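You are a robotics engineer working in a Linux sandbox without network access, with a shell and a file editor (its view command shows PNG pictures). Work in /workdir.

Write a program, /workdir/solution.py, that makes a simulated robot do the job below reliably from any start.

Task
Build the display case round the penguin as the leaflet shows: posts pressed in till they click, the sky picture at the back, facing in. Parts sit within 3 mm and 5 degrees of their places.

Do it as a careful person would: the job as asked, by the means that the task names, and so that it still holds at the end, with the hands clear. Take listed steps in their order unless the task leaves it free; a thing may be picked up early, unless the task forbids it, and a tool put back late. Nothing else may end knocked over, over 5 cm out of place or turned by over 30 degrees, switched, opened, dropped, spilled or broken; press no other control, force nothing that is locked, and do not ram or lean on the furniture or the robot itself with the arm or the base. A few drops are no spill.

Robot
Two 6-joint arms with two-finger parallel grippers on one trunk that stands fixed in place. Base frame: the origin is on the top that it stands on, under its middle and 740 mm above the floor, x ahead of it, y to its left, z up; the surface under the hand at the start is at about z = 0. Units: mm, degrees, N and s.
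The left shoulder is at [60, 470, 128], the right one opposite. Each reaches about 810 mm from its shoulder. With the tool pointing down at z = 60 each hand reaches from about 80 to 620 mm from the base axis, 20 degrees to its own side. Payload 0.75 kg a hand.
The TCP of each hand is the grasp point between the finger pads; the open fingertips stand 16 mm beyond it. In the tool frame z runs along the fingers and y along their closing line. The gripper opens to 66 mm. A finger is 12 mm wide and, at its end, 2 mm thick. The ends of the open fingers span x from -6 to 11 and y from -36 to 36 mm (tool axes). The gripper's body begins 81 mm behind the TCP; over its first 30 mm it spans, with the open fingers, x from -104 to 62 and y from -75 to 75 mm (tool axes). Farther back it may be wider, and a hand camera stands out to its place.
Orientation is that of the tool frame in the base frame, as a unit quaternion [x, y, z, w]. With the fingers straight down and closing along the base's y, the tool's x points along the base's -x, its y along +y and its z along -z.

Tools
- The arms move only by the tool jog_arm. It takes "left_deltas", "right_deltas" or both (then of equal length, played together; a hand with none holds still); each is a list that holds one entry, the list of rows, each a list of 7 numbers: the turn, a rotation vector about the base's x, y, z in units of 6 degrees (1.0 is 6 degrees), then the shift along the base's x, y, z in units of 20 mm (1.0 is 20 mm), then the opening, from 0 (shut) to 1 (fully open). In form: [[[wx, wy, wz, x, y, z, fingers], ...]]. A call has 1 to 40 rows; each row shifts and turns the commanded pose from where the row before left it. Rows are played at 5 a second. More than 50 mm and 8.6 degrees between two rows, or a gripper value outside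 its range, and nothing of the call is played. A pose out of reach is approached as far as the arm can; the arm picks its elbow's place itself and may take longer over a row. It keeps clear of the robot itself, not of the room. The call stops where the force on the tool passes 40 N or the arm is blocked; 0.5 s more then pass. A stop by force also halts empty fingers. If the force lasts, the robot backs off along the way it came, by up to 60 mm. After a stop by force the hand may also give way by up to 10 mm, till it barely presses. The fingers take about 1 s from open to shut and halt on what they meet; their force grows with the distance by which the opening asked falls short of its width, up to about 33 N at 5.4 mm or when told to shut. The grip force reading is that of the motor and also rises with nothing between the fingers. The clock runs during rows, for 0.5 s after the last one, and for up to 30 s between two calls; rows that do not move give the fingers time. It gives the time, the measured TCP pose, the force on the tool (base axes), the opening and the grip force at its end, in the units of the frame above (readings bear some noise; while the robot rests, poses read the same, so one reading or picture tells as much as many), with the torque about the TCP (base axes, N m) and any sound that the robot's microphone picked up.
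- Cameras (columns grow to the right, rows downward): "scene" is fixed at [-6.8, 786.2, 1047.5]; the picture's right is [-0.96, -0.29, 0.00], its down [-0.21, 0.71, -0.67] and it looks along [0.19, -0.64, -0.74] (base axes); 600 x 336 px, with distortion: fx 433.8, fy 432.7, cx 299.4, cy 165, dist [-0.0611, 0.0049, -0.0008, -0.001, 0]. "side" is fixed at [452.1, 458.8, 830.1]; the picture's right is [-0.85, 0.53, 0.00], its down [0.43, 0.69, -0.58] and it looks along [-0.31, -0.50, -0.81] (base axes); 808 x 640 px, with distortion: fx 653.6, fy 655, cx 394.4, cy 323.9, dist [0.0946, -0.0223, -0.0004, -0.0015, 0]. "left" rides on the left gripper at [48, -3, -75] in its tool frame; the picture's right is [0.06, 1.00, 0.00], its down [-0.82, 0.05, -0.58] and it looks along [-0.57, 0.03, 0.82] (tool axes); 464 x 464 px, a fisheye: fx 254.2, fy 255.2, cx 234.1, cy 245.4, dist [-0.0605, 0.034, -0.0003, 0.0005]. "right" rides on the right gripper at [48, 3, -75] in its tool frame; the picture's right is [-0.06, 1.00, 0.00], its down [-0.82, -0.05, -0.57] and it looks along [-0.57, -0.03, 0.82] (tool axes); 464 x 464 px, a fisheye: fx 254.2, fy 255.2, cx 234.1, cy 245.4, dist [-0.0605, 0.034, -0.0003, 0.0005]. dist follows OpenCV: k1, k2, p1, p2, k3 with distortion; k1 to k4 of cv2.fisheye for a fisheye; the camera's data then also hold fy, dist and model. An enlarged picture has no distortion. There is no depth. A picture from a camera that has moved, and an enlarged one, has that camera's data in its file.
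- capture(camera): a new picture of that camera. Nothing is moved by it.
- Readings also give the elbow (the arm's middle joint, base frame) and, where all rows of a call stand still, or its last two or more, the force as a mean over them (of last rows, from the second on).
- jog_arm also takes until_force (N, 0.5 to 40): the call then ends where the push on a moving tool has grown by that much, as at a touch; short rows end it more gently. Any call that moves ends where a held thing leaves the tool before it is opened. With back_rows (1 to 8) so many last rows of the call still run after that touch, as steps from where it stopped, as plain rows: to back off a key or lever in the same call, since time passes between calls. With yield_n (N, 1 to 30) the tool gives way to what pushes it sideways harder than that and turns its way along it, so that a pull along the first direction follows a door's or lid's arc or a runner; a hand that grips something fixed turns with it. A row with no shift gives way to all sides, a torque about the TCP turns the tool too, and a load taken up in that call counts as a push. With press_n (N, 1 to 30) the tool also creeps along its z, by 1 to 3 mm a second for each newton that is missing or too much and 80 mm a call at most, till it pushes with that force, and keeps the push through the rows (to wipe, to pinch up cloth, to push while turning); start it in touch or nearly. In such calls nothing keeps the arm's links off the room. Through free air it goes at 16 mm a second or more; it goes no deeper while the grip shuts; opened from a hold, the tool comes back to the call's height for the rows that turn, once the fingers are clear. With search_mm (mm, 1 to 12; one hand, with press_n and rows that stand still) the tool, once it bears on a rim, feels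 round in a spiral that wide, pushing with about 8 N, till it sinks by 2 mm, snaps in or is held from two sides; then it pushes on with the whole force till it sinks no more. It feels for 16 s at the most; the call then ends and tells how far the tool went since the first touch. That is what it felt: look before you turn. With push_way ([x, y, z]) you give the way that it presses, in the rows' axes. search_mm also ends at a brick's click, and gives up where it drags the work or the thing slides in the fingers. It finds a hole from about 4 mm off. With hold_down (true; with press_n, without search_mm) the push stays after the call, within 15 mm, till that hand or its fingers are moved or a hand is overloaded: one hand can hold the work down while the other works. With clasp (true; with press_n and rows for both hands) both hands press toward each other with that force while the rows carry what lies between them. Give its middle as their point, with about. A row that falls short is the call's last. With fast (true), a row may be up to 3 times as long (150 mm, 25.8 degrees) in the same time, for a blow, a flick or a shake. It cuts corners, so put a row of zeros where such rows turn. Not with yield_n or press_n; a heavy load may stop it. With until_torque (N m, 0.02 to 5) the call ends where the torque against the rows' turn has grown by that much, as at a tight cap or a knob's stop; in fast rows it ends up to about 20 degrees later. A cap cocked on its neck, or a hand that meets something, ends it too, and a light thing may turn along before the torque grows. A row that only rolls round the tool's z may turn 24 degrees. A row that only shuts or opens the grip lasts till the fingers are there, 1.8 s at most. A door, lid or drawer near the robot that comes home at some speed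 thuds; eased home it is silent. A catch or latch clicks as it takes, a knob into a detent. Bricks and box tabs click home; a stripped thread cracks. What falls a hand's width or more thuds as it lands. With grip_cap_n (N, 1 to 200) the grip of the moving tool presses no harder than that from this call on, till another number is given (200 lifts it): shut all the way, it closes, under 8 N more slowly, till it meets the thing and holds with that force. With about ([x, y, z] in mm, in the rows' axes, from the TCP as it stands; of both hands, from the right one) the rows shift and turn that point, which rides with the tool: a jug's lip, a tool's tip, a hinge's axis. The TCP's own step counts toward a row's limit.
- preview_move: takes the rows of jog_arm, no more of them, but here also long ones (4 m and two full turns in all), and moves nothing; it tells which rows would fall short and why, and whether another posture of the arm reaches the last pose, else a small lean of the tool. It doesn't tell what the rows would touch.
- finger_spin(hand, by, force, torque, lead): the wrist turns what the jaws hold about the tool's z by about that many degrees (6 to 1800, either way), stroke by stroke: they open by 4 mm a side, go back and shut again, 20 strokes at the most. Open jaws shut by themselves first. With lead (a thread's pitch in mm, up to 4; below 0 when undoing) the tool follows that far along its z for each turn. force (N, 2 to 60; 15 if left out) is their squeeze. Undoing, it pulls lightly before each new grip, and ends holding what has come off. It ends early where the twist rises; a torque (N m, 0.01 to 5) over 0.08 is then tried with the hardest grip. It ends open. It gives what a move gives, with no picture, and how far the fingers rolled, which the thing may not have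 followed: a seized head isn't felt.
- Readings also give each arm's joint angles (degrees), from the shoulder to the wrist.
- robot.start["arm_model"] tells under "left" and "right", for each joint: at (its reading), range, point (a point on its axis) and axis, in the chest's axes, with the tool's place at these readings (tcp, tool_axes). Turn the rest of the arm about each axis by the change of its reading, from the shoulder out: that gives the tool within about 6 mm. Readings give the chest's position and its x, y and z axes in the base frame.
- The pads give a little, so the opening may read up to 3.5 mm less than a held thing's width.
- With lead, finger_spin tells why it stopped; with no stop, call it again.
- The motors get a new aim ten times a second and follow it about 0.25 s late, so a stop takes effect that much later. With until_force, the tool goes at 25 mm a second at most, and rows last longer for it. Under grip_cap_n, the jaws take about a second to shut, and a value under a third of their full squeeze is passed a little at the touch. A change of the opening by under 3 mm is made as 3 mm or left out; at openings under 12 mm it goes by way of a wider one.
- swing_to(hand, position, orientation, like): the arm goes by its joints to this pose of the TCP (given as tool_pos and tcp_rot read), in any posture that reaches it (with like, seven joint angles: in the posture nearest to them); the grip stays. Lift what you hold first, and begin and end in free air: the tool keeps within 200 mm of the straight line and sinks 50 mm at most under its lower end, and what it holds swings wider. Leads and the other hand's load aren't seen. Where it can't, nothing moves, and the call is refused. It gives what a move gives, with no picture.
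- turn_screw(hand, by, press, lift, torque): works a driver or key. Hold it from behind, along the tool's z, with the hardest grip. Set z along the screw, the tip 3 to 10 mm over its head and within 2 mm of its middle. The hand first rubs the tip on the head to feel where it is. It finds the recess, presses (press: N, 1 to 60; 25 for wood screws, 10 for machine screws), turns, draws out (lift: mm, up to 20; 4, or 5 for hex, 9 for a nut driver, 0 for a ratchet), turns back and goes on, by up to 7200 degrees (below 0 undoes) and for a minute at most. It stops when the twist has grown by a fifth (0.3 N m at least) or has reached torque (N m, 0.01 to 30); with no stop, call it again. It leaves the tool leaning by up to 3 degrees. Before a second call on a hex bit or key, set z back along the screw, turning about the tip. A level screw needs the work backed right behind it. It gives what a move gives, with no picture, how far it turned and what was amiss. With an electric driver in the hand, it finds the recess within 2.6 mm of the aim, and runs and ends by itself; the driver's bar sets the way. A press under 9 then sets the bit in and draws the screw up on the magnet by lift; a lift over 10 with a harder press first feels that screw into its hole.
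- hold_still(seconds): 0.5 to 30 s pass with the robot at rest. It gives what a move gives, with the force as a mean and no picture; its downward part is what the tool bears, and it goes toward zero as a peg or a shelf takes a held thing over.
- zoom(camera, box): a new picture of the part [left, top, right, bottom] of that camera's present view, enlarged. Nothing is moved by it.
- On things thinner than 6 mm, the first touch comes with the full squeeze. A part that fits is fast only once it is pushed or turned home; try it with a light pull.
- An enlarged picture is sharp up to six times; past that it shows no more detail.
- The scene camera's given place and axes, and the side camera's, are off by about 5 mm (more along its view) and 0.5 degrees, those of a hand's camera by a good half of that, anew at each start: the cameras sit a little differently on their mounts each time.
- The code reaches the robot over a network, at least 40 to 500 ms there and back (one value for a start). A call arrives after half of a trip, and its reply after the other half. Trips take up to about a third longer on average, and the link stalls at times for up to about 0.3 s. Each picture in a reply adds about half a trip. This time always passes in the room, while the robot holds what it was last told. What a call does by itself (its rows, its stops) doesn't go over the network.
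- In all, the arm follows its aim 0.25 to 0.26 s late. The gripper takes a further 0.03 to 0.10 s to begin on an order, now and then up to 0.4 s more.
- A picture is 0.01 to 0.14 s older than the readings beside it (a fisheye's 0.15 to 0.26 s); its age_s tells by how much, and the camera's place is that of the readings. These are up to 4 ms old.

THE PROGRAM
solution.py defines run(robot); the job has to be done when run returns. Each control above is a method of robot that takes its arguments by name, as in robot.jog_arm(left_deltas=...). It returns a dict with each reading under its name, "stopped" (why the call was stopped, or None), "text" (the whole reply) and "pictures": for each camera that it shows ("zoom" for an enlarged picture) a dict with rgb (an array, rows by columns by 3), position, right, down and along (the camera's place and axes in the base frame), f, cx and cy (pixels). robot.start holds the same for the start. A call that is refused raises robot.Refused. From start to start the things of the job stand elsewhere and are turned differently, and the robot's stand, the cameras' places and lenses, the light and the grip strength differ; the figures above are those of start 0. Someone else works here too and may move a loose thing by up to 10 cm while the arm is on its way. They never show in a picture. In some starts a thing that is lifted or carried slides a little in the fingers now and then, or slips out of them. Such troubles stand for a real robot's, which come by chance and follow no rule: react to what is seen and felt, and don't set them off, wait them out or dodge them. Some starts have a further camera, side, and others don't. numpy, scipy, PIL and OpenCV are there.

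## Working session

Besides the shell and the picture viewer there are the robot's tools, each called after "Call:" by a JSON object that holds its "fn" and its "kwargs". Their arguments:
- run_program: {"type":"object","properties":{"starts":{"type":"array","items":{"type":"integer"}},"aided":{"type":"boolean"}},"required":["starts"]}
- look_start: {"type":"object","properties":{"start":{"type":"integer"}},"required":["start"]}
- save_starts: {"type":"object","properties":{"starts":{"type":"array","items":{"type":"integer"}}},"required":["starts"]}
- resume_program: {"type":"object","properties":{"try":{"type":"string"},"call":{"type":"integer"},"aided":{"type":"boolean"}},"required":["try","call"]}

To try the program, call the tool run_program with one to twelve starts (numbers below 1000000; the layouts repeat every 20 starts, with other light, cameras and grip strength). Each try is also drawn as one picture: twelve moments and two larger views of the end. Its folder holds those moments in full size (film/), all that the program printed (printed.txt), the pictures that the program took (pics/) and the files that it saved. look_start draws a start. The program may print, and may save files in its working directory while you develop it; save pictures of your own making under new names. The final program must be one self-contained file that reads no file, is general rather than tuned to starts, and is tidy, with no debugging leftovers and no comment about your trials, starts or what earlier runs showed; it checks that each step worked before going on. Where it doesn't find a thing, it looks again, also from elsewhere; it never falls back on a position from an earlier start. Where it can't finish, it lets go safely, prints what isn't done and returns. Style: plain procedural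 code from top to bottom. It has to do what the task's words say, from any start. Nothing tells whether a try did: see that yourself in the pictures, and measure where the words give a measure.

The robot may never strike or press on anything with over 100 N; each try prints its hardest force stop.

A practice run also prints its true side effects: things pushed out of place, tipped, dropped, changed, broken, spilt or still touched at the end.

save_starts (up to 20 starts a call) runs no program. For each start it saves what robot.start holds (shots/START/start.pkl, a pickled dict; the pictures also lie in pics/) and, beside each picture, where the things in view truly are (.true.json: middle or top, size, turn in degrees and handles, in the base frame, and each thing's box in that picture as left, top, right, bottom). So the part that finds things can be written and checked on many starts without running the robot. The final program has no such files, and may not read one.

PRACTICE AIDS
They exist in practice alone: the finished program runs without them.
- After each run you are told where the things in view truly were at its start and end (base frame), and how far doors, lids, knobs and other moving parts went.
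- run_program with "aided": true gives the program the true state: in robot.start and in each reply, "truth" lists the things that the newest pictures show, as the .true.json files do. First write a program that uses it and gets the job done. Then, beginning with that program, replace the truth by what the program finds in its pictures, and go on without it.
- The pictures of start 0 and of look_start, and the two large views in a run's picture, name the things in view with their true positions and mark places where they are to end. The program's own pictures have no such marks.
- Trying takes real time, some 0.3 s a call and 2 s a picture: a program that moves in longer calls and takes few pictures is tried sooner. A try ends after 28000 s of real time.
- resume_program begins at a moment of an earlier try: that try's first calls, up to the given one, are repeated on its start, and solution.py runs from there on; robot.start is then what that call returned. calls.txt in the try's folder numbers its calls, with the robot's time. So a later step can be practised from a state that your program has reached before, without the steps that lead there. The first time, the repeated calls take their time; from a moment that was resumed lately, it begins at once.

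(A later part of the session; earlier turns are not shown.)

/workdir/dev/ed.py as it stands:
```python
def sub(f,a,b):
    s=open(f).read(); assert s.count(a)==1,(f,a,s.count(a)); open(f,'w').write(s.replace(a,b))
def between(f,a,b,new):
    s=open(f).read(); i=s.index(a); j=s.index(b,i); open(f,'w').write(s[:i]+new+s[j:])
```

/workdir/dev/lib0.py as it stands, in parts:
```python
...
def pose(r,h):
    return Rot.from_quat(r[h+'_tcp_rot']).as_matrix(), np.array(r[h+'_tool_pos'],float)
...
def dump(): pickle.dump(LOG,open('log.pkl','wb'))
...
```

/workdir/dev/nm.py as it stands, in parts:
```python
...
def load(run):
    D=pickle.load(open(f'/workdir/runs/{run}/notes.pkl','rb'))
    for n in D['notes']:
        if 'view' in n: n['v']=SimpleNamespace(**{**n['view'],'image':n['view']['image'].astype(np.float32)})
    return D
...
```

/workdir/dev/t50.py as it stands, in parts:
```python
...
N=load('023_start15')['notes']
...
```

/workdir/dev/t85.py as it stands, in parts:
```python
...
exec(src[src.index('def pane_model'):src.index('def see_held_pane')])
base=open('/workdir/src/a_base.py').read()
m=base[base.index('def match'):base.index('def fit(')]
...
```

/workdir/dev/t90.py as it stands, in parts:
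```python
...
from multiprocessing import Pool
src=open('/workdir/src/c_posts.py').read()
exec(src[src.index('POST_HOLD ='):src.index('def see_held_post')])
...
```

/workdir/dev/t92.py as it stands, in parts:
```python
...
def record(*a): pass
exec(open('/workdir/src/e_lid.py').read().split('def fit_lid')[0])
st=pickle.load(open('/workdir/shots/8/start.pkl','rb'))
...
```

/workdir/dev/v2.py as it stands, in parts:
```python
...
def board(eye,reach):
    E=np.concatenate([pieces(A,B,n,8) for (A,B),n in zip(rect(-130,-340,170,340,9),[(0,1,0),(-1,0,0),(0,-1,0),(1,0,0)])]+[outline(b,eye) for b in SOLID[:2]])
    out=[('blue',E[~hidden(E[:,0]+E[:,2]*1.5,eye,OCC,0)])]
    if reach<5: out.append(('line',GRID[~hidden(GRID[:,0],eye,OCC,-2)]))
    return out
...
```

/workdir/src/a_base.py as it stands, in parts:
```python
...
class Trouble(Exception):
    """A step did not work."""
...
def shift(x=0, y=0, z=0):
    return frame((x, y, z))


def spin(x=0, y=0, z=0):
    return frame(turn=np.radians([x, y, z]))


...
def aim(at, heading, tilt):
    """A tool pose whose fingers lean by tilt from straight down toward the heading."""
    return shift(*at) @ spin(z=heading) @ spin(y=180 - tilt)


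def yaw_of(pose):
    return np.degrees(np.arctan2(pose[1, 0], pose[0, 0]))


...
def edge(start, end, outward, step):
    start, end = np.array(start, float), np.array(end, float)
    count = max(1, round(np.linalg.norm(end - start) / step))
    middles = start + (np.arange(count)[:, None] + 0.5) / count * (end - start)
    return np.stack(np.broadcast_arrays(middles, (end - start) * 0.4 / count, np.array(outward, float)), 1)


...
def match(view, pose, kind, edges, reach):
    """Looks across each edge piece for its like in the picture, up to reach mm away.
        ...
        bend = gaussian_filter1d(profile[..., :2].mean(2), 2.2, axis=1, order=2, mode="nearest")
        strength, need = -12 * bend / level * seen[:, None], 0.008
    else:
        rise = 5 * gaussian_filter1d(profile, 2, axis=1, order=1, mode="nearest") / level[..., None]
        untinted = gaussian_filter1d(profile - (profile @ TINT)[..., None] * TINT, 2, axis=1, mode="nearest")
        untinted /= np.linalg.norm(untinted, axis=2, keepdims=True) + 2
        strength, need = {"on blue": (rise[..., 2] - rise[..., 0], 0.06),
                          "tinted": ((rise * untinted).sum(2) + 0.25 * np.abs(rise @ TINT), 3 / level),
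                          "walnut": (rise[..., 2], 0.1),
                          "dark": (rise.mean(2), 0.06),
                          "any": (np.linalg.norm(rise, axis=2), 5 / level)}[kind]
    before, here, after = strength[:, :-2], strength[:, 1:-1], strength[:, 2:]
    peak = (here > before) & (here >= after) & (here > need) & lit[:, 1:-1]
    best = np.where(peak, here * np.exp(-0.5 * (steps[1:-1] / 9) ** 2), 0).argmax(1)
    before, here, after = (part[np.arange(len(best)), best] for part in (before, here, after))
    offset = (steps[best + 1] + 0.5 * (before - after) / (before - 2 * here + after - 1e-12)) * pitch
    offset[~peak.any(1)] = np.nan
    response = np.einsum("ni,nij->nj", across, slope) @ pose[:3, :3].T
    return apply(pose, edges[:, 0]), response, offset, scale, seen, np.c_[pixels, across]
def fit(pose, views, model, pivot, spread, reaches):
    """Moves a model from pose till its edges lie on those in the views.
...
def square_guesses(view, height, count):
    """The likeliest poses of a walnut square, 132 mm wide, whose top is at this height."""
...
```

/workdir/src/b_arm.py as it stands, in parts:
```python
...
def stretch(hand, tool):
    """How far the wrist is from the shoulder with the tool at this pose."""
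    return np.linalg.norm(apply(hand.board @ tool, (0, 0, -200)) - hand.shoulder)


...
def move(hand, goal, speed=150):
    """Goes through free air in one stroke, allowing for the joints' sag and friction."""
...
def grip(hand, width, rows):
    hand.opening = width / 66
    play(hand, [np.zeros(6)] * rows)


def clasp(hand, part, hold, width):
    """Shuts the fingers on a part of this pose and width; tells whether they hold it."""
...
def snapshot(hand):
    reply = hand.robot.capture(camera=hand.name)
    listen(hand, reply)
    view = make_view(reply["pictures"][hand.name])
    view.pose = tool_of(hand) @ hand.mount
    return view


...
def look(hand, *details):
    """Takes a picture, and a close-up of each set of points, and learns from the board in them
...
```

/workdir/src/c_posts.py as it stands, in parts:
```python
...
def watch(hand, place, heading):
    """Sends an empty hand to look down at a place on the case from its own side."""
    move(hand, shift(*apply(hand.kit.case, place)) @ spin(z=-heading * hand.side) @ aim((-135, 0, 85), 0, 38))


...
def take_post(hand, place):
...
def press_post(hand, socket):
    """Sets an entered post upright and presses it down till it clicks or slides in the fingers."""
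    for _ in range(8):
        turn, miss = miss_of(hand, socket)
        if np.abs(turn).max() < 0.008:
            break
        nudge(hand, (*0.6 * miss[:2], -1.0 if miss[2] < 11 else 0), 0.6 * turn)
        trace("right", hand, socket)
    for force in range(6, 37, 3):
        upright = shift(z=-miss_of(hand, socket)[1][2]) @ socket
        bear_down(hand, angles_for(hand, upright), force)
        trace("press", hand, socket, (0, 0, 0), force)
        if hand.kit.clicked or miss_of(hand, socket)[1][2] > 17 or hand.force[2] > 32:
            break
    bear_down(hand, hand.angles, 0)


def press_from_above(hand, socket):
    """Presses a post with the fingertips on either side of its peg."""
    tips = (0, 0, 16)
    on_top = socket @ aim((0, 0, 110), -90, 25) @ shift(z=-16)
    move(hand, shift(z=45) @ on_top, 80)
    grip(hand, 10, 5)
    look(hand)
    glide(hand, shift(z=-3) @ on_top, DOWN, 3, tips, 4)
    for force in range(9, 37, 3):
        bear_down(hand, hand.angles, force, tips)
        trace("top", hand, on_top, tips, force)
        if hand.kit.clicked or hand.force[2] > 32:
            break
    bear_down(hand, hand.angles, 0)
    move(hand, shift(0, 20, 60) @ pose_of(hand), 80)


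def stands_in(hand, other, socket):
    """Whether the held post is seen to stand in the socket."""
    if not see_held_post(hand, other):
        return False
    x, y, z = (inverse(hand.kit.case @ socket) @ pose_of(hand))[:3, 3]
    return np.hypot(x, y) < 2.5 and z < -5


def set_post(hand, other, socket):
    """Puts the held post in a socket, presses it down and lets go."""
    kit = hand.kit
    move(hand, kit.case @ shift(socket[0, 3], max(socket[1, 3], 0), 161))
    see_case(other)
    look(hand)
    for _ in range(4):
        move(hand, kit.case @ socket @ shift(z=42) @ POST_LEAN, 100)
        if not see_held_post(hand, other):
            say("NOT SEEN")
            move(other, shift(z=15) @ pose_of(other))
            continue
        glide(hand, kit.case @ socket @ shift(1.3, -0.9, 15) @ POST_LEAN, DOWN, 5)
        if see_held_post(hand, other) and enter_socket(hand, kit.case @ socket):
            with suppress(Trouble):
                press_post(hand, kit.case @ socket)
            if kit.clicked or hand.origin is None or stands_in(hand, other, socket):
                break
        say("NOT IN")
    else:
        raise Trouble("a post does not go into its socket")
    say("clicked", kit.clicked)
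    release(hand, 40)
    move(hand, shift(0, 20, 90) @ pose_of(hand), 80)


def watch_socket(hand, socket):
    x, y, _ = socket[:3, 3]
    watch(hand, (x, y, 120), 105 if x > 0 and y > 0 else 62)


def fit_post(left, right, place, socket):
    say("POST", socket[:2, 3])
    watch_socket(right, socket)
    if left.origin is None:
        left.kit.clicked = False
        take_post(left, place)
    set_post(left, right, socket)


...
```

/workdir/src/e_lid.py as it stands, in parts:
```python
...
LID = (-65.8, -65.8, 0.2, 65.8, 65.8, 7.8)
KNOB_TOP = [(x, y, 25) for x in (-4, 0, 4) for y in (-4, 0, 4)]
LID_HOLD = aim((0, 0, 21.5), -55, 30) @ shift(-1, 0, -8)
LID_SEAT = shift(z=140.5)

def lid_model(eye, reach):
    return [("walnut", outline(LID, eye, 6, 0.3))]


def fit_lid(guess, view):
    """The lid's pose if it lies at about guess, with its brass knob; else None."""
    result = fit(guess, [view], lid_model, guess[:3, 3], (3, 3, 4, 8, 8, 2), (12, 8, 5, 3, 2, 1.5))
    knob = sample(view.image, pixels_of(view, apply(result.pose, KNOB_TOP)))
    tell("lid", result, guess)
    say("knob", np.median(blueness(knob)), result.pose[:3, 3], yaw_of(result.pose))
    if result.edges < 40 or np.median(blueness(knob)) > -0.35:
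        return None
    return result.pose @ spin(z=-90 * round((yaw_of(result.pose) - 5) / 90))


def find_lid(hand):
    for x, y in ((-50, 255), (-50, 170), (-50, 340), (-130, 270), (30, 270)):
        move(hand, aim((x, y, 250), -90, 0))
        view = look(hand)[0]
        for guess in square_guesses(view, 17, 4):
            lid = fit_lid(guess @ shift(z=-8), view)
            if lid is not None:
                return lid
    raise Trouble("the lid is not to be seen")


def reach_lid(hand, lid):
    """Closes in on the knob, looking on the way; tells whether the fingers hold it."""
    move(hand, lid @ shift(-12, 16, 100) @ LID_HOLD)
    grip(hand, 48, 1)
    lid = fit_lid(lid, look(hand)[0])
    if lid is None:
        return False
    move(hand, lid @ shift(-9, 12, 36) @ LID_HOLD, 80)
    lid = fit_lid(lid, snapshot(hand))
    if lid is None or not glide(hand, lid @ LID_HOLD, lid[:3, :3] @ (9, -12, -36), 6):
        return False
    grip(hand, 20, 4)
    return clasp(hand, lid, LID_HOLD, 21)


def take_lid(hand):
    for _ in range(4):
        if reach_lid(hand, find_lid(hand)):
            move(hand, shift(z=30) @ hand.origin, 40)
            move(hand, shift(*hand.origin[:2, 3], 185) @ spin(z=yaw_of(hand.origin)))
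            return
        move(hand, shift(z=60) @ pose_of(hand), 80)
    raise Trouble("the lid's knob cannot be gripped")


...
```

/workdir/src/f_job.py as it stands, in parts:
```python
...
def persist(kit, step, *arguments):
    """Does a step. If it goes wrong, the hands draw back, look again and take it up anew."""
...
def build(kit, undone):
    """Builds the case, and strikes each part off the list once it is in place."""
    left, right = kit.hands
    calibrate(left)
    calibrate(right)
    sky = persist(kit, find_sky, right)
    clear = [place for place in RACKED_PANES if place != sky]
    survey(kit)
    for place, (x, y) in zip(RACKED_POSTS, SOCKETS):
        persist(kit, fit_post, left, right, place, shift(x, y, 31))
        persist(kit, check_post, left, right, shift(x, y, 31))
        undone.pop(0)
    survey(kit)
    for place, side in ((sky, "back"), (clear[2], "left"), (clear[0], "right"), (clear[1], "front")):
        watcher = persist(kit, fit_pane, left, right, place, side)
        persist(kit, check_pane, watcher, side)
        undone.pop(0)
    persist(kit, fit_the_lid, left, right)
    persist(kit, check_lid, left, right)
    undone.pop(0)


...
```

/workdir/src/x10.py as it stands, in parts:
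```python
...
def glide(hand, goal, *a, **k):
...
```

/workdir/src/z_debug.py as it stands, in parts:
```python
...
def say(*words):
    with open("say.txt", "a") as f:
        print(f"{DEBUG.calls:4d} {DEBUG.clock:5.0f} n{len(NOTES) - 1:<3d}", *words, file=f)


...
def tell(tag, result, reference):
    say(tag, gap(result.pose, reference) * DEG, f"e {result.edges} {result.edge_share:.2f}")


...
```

View /workdir/dev/t.png

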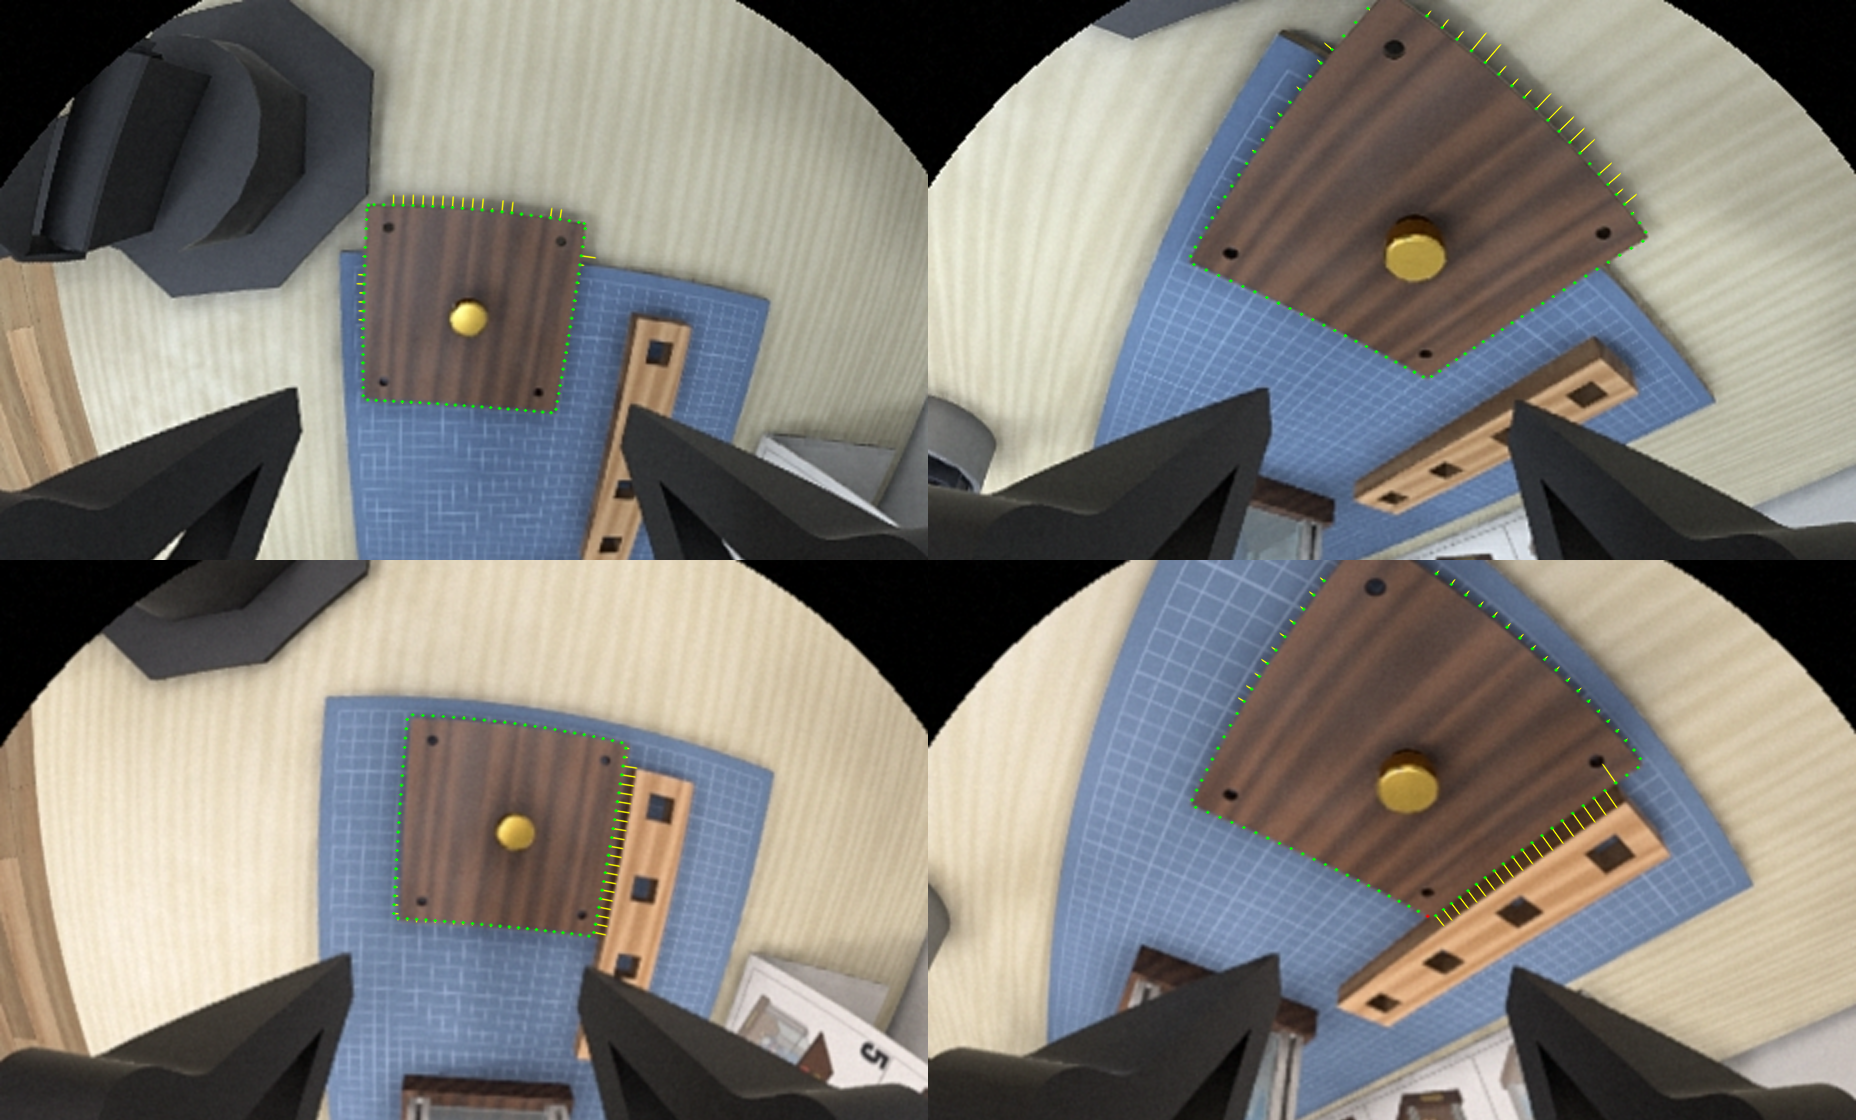

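```bash
cd /workdir/src; PYTHONPATH=../dev python3 - <<'EOF'
from ed import *
sub('a_base.py','''                          "walnut": (rise[..., 2], 0.1),
''','''                          "walnut": (rise[..., 2], 0.1),
                          "brass": (-rise[..., 1], 0.15),
''')
EOF
cd ../dev; cat > t94.py <<'EOF'
from t50 import *
import glob
from multiprocessing import Pool
def collect(run):
    run=run.split('/')[-1]; L=open(f'/workdir/runs/{run}/say.txt').read().splitlines(); N=load(run)['notes']
    a=[l for l in L if l.endswith(' LID')]
    if not a: return []
    first=int(a[0].split()[2][1:])+1; out=[]
    for i in range(first,len(N)):
        n=N[i]
        if n['hand']=='right': break
        if n['tag']=='look': out.append((run,i,n['view']))
    return out
if __name__=='__main__':
    with Pool(2) as p: R=sum(p.map(collect,sorted(glob.glob('/workdir/runs/02[789]*')+glob.glob('/workdir/runs/03*'))),[])
    pickle.dump(R,open('o94.pkl','wb')); print(len(R))
EOF
python3 t94.py
cat > t95.py <<'EOF'
from t50 import *
from multiprocessing import Pool
def ring(r,z): return np.array([[(r*c,r*s,z),(-1.2*s,1.2*c,0),(c,s,0)] for c,s in zip(np.cos(np.arange(20)*np.pi/10),np.sin(np.arange(20)*np.pi/10))])
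KNOB=ring(10.2,26)
def model(eye,reach): return [*lid_model(eye,reach),("brass",KNOB)]
def new(guess,view):
    results=[]
    for free in (0.003,1):
        rough=fit(guess,[view],model,guess[:3,3],(3*free,3*free,4,8,8,2*free),(12,8,5,3))
        results.append(fit(rough.pose,[view],model,guess[:3,3],(1,1,1,2,2,1),(2,1.5)))
    r=max(results,key=lambda e:e.edges); m=match(view,r.pose,'brass',KNOB,1.5)
    return r,(0 if m is None else np.isfinite(m[2]).sum()),m
def one(x):
    run,i,d=x; v=SimpleNamespace(**d); v.image=v.image.astype(np.float32); out=[]
    for g in square_guesses(v,17,4):
        g=g@shift(z=-8); r,k,m=new(g,v)
        o=fit(g,[v],lid_model,g[:3,3],(3,3,4,8,8,2),(12,8,5,3,2,1.5))
        tilt=lambda p:np.degrees(np.arccos(min(1,p[2,2])))
        out.append([*r.pose[:3,3],tilt(r.pose),r.edges,r.edge_share,k,o.pose[2,3],tilt(o.pose),np.nanmedian(m[2]/m[3]) if k else np.nan,v.pose[2,3]])
    return run,i,np.array(out)
if __name__=='__main__':
    R=pickle.load(open('o94.pkl','rb'))
    with Pool(2) as p: O=p.map(one,R,chunksize=4)
    pickle.dump(O,open('o95.pkl','wb'))
EOF
time python3 t95.py
cat > t96.py <<'EOF'
from u import *
O=pickle.load(open('o95.pkl','rb')); T=[];F=[]
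for run,i,A in O:
    ref=np.array([B[B[:,6].argmax()] for r,_,B in O if r==run and B[:,6].max()>=17])[:,:2]
    ok=np.linalg.norm(A[:,None,:2]-ref,axis=2).min(1)<12
    if not ok.any(): print('none',run,i); continue
    t=A[ok][A[ok][:,4].argmax()]; T.append(t); F+=list(A[~ok])
    if t[6]<16 or abs(t[2]-9)>3 or t[4]<60: print(run,i,t)
T=np.array(T);F=np.array(F)
print(np.nanpercentile(T[:,2:],[0,2,25,50,75,98,100],axis=0)); print(np.percentile(F[:,4:7],[50,90,99,100],axis=0)); print(F[F[:,6]>7])
EOF
python3 t96.py
```

```text
190
027_start107 150 [-61.64 266.8   12.34   0.65  85.     0.89  20.    12.27   0.99  -0.63 321.12]
027_start108 154 [-47.36 301.29  10.99   1.81  54.     0.66  20.    11.84   2.29  -0.68 308.41]
none 027_start108 159
none 027_start108 160
028_start206 146 [-125.9   247.68   13.85    1.55   97.      0.88   20.     13.85    1.3    -0.64  326.78]
028_start210 166 [-87.18 259.2   12.33   1.55  93.     0.86  20.    13.33   2.1   -0.66 322.46]
029_start205 157 [-102.29  226.84   13.06    0.76   92.      0.85   20.     12.93    0.74   -1.02  327.24]
029_start205 159 [-103.59  227.71    8.73    0.45   90.      0.88   14.      8.74    0.58    0.17  181.88]
029_start211 147 [-76.82 221.37  13.78   1.38  96.     0.89  20.    13.75   1.35  -0.83 323.06]
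029_start219 146 [-37.87 297.51  12.15   1.44 100.     0.93  20.    12.19   2.6   -0.71 327.79]
none 029_start228 156
029_start229 147 [-135.79  233.91   12.31    6.08  104.      0.95   20.     11.42    4.97   -0.26  326.15]
030_start205 167 [-102.15  226.87   13.17    0.86   94.      0.87   20.     13.04    0.74   -0.87  326.05]
030_start205 169 [-103.57  227.55    8.37    0.43   92.      0.88   13.      8.44    0.47    0.18  182.86]
030_start226 147 [-125.92  247.72   13.88    1.82   97.      0.91   20.     14.2     1.96   -0.31  316.93]
030_start236 157 [-125.56  215.24   12.45    1.12   98.      0.89   20.     12.95    1.07   -0.54  320.84]
031_start305 147 [-102.68  226.73   12.96    1.55  105.      0.97   20.     12.6     0.94   -0.57  316.55]
031_start306 147 [-126.25  247.53   12.95    1.42  103.      0.94   20.     12.5     0.64   -0.37  327.56]
031_start307 146 [-61.65 266.91  12.79   1.41  87.     0.92  20.    12.68   1.15  -1.05 321.54]
032_start308 182 [-47.03 301.48  12.96   1.22  72.     0.92  20.    13.09   2.26  -0.4  322.14]
032_start308 185 [-46.8  301.79  12.9    0.86  72.     0.91  20.    13.     2.1   -0.38 307.24]
032_start308 186 [-47.02 301.54  12.92   1.84  71.     0.93  20.    12.9    3.07  -0.37 318.93]
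032_start313 163 [-10.78 261.61  14.26   3.08  83.     0.77  20.    13.26   1.5   -0.1  326.57]
032_start315 171 [-28.14 256.08  12.1    0.84  97.     0.9   20.    13.32   1.72   0.   330.52]
[[  7.48   0.    54.     0.66  13.     7.38   0.04  -1.05 174.25]
 [  8.05   0.06  68.     0.76  19.     8.06   0.07  -0.87 176.11]
 [  8.92   0.22  91.     0.88  20.     9.19   0.41  -0.47 185.84]
 [  9.76   0.44  97.     0.92  20.    10.23   0.73  -0.23 322.73]
 [ 10.69   0.87 103.     0.96  20.    11.29   1.6    0.18 327.39]
 [ 13.34   5.81 110.     1.    20.    14.01   5.96   0.45 335.8 ]
 [ 14.26   6.53 110.     1.    20.    19.     8.13   0.59 338.43]]
[[28.    0.29  0.  ]
 [44.    0.43  6.  ]
 [56.    0.52 14.  ]
 [62.    0.63 17.  ]]
[[-433.54   81.03    8.93    5.64   29.      0.27    8.      7.84    5.38    0.34  327.79]
 [ 121.42  227.46   10.49    3.61   44.      0.4     8.      8.48    2.89    0.38  183.13]
 [ 359.28   17.34   10.98   12.59   38.      0.35   10.     11.08   13.54    0.6   326.78]
 [ 126.74  244.87    9.21    0.65   36.      0.33   10.      8.61    6.72   -2.35  174.25]
 [ 121.04  247.05   11.66    1.67   38.      0.35    8.     11.63    2.26   -1.83  179.68]
 [-142.91  153.81   10.02    0.79   34.      0.31   11.     10.85    1.79    0.25  319.47]
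 [-338.81 -207.64    6.42   14.49   25.      0.23   10.      5.76   15.06   -0.24  177.48]
 [ 262.89 -256.39    9.69   10.17   23.      0.21   13.      9.58    5.59    0.42  329.51]
 [ 253.55 -237.46    7.31    5.87   18.      0.16   14.      9.14    4.99    0.59  327.01]
 [ 122.25  229.89    8.41    3.11   38.      0.36    8.      8.16    3.16    0.39  180.32]
 [-149.98  173.84    9.39    3.15   33.      0.3     8.     10.04    2.72    0.01  180.32]
 [ 415.32 -191.52    8.92    5.87   15.      0.14   13.      9.57    9.      5.23  325.63]
 [ 392.61   -3.15    9.98   10.26   35.      0.49    9.      8.32   11.95   -0.18  322.56]
 [ 126.68  168.97    8.93    0.76   41.      0.52   12.      6.73    3.94   -1.18  185.9 ]
 [ 441.96  226.46    7.26   13.49   62.      0.56   15.      5.13   15.9     2.23  182.99]
 [ 351.51   24.17    9.16   13.87   47.      0.43   10.      9.04   13.66  -13.96  316.93]
 [-410.09 -124.85    2.51   13.61   41.      0.37   13.      8.14    6.63   -1.12  178.36]
 [   0.3   105.29   10.75    1.49   39.      0.35    8.     14.74    5.75   -1.42  182.88]
 [ 118.27  249.19   13.09    1.82   50.      0.45   10.     12.17    1.73    0.44  178.46]
 [ 250.59 -228.34    8.79    0.55   17.      0.15   17.      8.29    8.69   -0.12  336.26]
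 [ 124.69  169.13    6.93    2.64   57.      0.52   14.      6.89    2.7    -0.66  182.19]
 [-149.8   173.65    7.77    4.77   35.      0.32    9.      9.76    3.08   -0.01  182.19]
 [ 122.23  229.35    8.38    2.89   39.      0.36    8.      7.92    3.07    0.03  182.19]
 [ -92.56 -261.77    9.44   13.02   33.      0.3     9.     10.06   11.46    0.15  183.81]
 [ 291.73 -116.79    8.92    5.48   30.      0.27   11.     12.87    1.55    4.82  179.73]
 [-162.54 -132.65    8.16   15.47   62.      0.56   17.      5.89   16.15    1.44  179.73]
 [-500.13  -59.07    9.54   11.72   38.      0.35    9.      8.77   11.28  -60.05  179.3 ]
 [ 359.75   13.86   10.67    8.84   36.      0.33   15.     11.1    15.26   -1.12  327.56]
 [ 375.17   35.45    8.05    3.49   26.      0.28    8.      9.19    2.87    1.83  327.56]
 [ 266.95 -131.84    7.34    6.18   18.      0.16   14.      9.29    6.5     0.15  328.22]
 [ 126.79  168.75    8.77    0.43   42.      0.52   10.      5.82    3.81   -0.87  185.66]
 [ 254.12 -173.82    8.83    0.23   15.      0.14   14.      9.87    5.42    1.35  327.18]
 [ 264.83 -257.94    9.11    8.92   23.      0.21   13.      9.85    4.5     0.04  327.46]
 [-147.53  243.03    8.87    0.25   29.      0.26   12.      9.23    0.89   -0.64  325.78]
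 [ 125.62  231.19   10.07    0.35   29.      0.31    8.      9.61    2.09   -5.53  177.66]
 [  54.09  261.52    7.01    7.79   44.      0.4     8.      6.92    7.28   -3.22  187.23]]
real	1m3.509s
user	1m53.198s
sys	0m10.716s
```

```bash
cd /workdir/src; PYTHONPATH=../dev python3 - <<'EOF'
from ed import *
sub('e_lid.py','''KNOB_TOP = [(x, y, 25) for x in (-4, 0, 4) for y in (-4, 0, 4)]
LID_HOLD = aim((0, 0, 21.5), -55, 30) @ shift(-1, 0, -8)
''','''KNOB = np.concatenate([edge((10.1, -1.5, 26), (10.1, 1.5, 26), (1, 0, 0), 3) @ spin(z=angle)[:3, :3]
                       for angle in range(0, 360, 18)])
''')
between('e_lid.py','def fit_lid(','def find_lid(','''def fit_lid(guess, view):
    """The lid's pose if it lies at about guess, with its brass knob; else None.
    It lies level, unless it hangs over the board's edge."""
    def model(eye, reach):
        return [*lid_model(eye, reach), ("brass", KNOB)]

    results = []
    for spread in ((0.01, 0.01, 4, 8, 8, 0.01), (3, 3, 4, 8, 8, 2)):
        rough = fit(guess, [view], model, guess[:3, 3], spread, (12, 8, 5, 3))
        results.append(fit(rough.pose, [view], model, guess[:3, 3], (1, 1, 1, 2, 2, 1), (2, 1.5)))
    result = max(results, key=lambda each: each.edges)
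    knob = match(view, result.pose, "brass", KNOB, 1.5)
    tell("lid", result, guess)
    say("knob", knob and np.isfinite(knob[2]).sum(), result.pose[:3, 3], yaw_of(result.pose))
    if result.edges < 50 or result.edge_share < 0.6 or not knob or np.isfinite(knob[2]).sum() < 12:
        return None
    return result.pose @ spin(z=-90 * round((yaw_of(result.pose) - 5) / 90))


''')
between('e_lid.py','def reach_lid(','def take_lid(','''def plan_lid(hand, lid):
    """The hold that neither folds the arm too tightly at the knob nor stretches it too far over the case."""
    holds = [aim((0, 0, 21.5), -55, tilt) @ shift(-1, 0, -8) for tilt in (30, 24, 18, 12)]
    over_case = hand.kit.case @ LID_SEAT @ shift(z=45)
    return min(holds, key=lambda hold: max(stretch(hand, over_case @ hold), 565) - min(stretch(hand, lid @ hold), 170))


def reach_lid(hand, lid):
    """Closes in on the knob, looking on the way; tells whether the fingers hold it."""
    hold = plan_lid(hand, lid)
    say("hold", np.degrees(np.arccos(-hold[2, 2])))
    move(hand, lid @ shift(-12, 16, 100) @ hold)
    grip(hand, 48, 1)
    lid = fit_lid(lid, look(hand)[0])
    if lid is None:
        return False
    move(hand, lid @ shift(-9, 12, 36) @ hold, 80)
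    lid = fit_lid(lid, snapshot(hand))
    if lid is None or not glide(hand, lid @ hold, lid[:3, :3] @ (9, -12, -36), 6):
        return False
    grip(hand, 20, 4)
    return clasp(hand, lid, hold, 21)


''')
EOF
./mk; sed -n 1,75p e_lid.py
```

```text
unused []
long lines [1064, 1460]


# ---------------------------------------------------------------- the lid
# The lid's frame has its origin in the middle of its underside.

LID = (-65.8, -65.8, 0.2, 65.8, 65.8, 7.8)
KNOB = np.concatenate([edge((10.1, -1.5, 26), (10.1, 1.5, 26), (1, 0, 0), 3) @ spin(z=angle)[:3, :3]
                       for angle in range(0, 360, 18)])
LID_SEAT = shift(z=140.5)


def lid_model(eye, reach):
    return [("walnut", outline(LID, eye, 6, 0.3))]


def fit_lid(guess, view):
    """The lid's pose if it lies at about guess, with its brass knob; else None.
    It lies level, unless it hangs over the board's edge."""
    def model(eye, reach):
        return [*lid_model(eye, reach), ("brass", KNOB)]

    results = []
    for spread in ((0.01, 0.01, 4, 8, 8, 0.01), (3, 3, 4, 8, 8, 2)):
        rough = fit(guess, [view], model, guess[:3, 3], spread, (12, 8, 5, 3))
        results.append(fit(rough.pose, [view], model, guess[:3, 3], (1, 1, 1, 2, 2, 1), (2, 1.5)))
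    result = max(results, key=lambda each: each.edges)
    knob = match(view, result.pose, "brass", KNOB, 1.5)
    tell("lid", result, guess)
    say("knob", knob and np.isfinite(knob[2]).sum(), result.pose[:3, 3], yaw_of(result.pose))
    if result.edges < 50 or result.edge_share < 0.6 or not knob or np.isfinite(knob[2]).sum() < 12:
        return None
    return result.pose @ spin(z=-90 * round((yaw_of(result.pose) - 5) / 90))


def find_lid(hand):
    for x, y in ((-50, 255), (-50, 170), (-50, 340), (-130, 270), (30, 270)):
        move(hand, aim((x, y, 250), -90, 0))
        view = look(hand)[0]
        for guess in square_guesses(view, 17, 4):
            lid = fit_lid(guess @ shift(z=-8), view)
            if lid is not None:
                return lid
    raise Trouble("the lid is not to be seen")


def plan_lid(hand, lid):
    """The hold that neither folds the arm too tightly at the knob nor stretches it too far over the case."""
    holds = [aim((0, 0, 21.5), -55, tilt) @ shift(-1, 0, -8) for tilt in (30, 24, 18, 12)]
    over_case = hand.kit.case @ LID_SEAT @ shift(z=45)
    return min(holds, key=lambda hold: max(stretch(hand, over_case @ hold), 565) - min(stretch(hand, lid @ hold), 170))


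def reach_lid(hand, lid):
    """Closes in on the knob, looking on the way; tells whether the fingers hold it."""
    hold = plan_lid(hand, lid)
    say("hold", np.degrees(np.arccos(-hold[2, 2])))
    move(hand, lid @ shift(-12, 16, 100) @ hold)
    grip(hand, 48, 1)
    lid = fit_lid(lid, look(hand)[0])
    if lid is None:
        return False
    move(hand, lid @ shift(-9, 12, 36) @ hold, 80)
    lid = fit_lid(lid, snapshot(hand))
    if lid is None or not glide(hand, lid @ hold, lid[:3, :3] @ (9, -12, -36), 6):
        return False
    grip(hand, 20, 4)
    return clasp(hand, lid, hold, 21)


def take_lid(hand):
    for _ in range(4):
        if reach_lid(hand, find_lid(hand)):
            move(hand, shift(z=30) @ hand.origin, 40)
            move(hand, shift(*hand.origin[:2, 3], 185) @ spin(z=yaw_of(hand.origin)))
            return
```

```bash
cd /workdir; python3 - <<'EOF'
import glob,re
import numpy as np
R=[];G=[]
for f in sorted(glob.glob('runs/02[789]*/say.txt')+glob.glob('runs/03*/say.txt')):
    L=open(f).read().splitlines()
    for a,b in zip(L,L[1:]):
        if 'snap' in a and 'press' in b:
            t=b.split('|')[1].split(); R.append((float(t[2]),float(t[6]),float(t[-1]),f[5:-8]))
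        elif 'snap' in a: print(f,a,b)
    G+= [float(l.split()[-1]) for l in L if 'taken' in l]
A=np.array([r[:3] for r in R]); print(len(A)); print(np.percentile(A,[0,1,5,50,95,99,100],axis=0)); print(sorted(R)[:8]); print(sorted(R,key=lambda r:-r[2])[:8]); print(np.percentile(G,[0,5,50,100]))
EOF
grep -c "clicked False" runs/0[23]*/say.txt | grep -v ":0"
```

```text
229
[[-15.5    10.5     9.   ]
 [-15.4    12.056   9.84 ]
 [-14.9    12.84   12.   ]
 [-14.     17.1    15.   ]
 [-13.2    23.2    18.   ]
 [-13.028  25.272  21.   ]
 [-12.9    26.3    21.   ]]
[(-15.5, 14.9, 12.0, '032_start312'), (-15.5, 15.7, 15.0, '027_start112'), (-15.4, 13.6, 12.0, '030_start236'), (-15.4, 22.8, 18.0, '031_start310'), (-15.3, 22.5, 18.0, '032_start312'), (-15.2, 18.5, 18.0, '028_start210'), (-15.1, 12.4, 12.0, '031_start310'), (-15.1, 16.5, 15.0, '030_start236')]
[(-14.0, 25.6, 21.0, '027_start100'), (-13.1, 24.2, 21.0, '027_start107'), (-14.1, 23.5, 21.0, '027_start109'), (-14.5, 22.9, 21.0, '029_start229'), (-14.5, 25.1, 21.0, '030_start223'), (-13.6, 23.2, 21.0, '030_start224'), (-13.7, 26.3, 21.0, '031_start303'), (-14.2, 25.2, 21.0, '031_start306')]
[21.2  24.9  31.25 33.7 ]
runs/025_start101/say.txt:1
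runs/025_start109/say.txt:1
runs/025_start112/say.txt:1
```

```bash
cd /workdir/src; PYTHONPATH=../dev python3 - <<'EOF'
from ed import *
between('c_posts.py','def press_from_above(','def set_post(','')
sub('c_posts.py','''            with suppress(Trouble):
                press_post(hand, kit.case @ socket)
            if kit.clicked or hand.origin is None or stands_in(hand, other, socket):
                break
''','''            press_post(hand, kit.case @ socket)
            if kit.clicked:
                break
''')
sub('c_posts.py','''raise Trouble("a post does not go into its socket")
    say("clicked", kit.clicked)
''','''raise Trouble("a post does not click into its socket")
''')
sub('c_posts.py','"""Puts the held post in a socket, presses it down and lets go."""','"""Puts the held post in a socket, presses it till it clicks and lets go."""')
s=open('c_posts.py').read()
s=s[:s.index('def watch_socket(')]+'''def fit_post(left, right, place, socket):
    say("POST", socket[:2, 3])
    x, y, _ = socket[:3, 3]
    watch(right, (x, y, 120), 105 if x > 0 and y > 0 else 62)
    if left.origin is None:
        take_post(left, place)
    set_post(left, right, socket)
'''
open('c_posts.py','w').write(s)
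sub('c_posts.py','''    for force in range(6, 37, 3):
        upright''','''    hand.kit.clicked = False
    for force in range(6, 37, 3):
        upright''')
sub('f_job.py','''        persist(kit, check_post, left, right, shift(x, y, 31))
''','')
EOF
sed -n '/^def press_post/,$p' c_posts.py
```

```text
def press_post(hand, socket):
    """Sets an entered post upright and presses it down till it clicks or slides in the fingers."""
    for _ in range(8):
        turn, miss = miss_of(hand, socket)
        if np.abs(turn).max() < 0.008:
            break
        nudge(hand, (*0.6 * miss[:2], -1.0 if miss[2] < 11 else 0), 0.6 * turn)
        trace("right", hand, socket)
    hand.kit.clicked = False
    for force in range(6, 37, 3):
        upright = shift(z=-miss_of(hand, socket)[1][2]) @ socket
        bear_down(hand, angles_for(hand, upright), force)
        trace("press", hand, socket, (0, 0, 0), force)
        if hand.kit.clicked or miss_of(hand, socket)[1][2] > 17 or hand.force[2] > 32:
            break
    bear_down(hand, hand.angles, 0)


def set_post(hand, other, socket):
    """Puts the held post in a socket, presses it till it clicks and lets go."""
    kit = hand.kit
    move(hand, kit.case @ shift(socket[0, 3], max(socket[1, 3], 0), 161))
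    see_case(other)
    look(hand)
    for _ in range(4):
        move(hand, kit.case @ socket @ shift(z=42) @ POST_LEAN, 100)
        if not see_held_post(hand, other):
            say("NOT SEEN")
            move(other, shift(z=15) @ pose_of(other))
            continue
        glide(hand, kit.case @ socket @ shift(1.3, -0.9, 15) @ POST_LEAN, DOWN, 5)
        if see_held_post(hand, other) and enter_socket(hand, kit.case @ socket):
            press_post(hand, kit.case @ socket)
            if kit.clicked:
                break
        say("NOT IN")
    else:
        raise Trouble("a post does not click into its socket")
    release(hand, 40)
    move(hand, shift(0, 20, 90) @ pose_of(hand), 80)


def fit_post(left, right, place, socket):
    say("POST", socket[:2, 3])
    x, y, _ = socket[:3, 3]
    watch(right, (x, y, 120), 105 if x > 0 and y > 0 else 62)
    if left.origin is None:
        take_post(left, place)
    set_post(left, right, socket)
```

```bash
cd /workdir/src; PYTHONPATH=../dev python3 - <<'EOF'
from ed import *
sub('c_posts.py','''    hand.kit.clicked = False
    for force''','''    for force''')
sub('c_posts.py','''    kit = hand.kit
    move(hand, kit.case @ shift(socket[0, 3]''','''    kit = hand.kit
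    kit.clicked = False
    move(hand, kit.case @ shift(socket[0, 3]''')
sub('c_posts.py','''            if kit.clicked:
                break
''','''        if kit.clicked:
            break
''')
EOF
cat > x11.py <<'EOF'


RNG = np.random.default_rng()
PLAN = dict(count=0, when={int(RNG.integers(1, 5)), int(RNG.integers(5, 9)), 9})
plain_clasp = clasp


def clasp(hand, part, hold, width):
    held = plain_clasp(hand, part, hold, width)
    PLAN["count"] += held
    if held and PLAN["count"] in PLAN["when"]:
        r, a, yaw = RNG.uniform([8, 0, -12], [70, 6.28, 12])
        hand.kit.case = shift(r * np.cos(a), r * np.sin(a)) @ hand.kit.case @ spin(z=yaw)
        say("   !! INJECT case", round(r), round(np.degrees(a)), round(yaw))
    return held


plain_plan = plan_lid


def plan_lid(hand, lid):
    if hand.board[1, 3] > 25 or (hand.board[0, 3] < 300 and hand.board[1, 3] > -25):
        say("   !! INJECT tilt 12")
        return aim((0, 0, 21.5), -55, 12) @ shift(-1, 0, -8)
    return plain_plan(hand, lid)
EOF
./mk x11.py
```

```text
unused []
long lines [1023, 1418]
```

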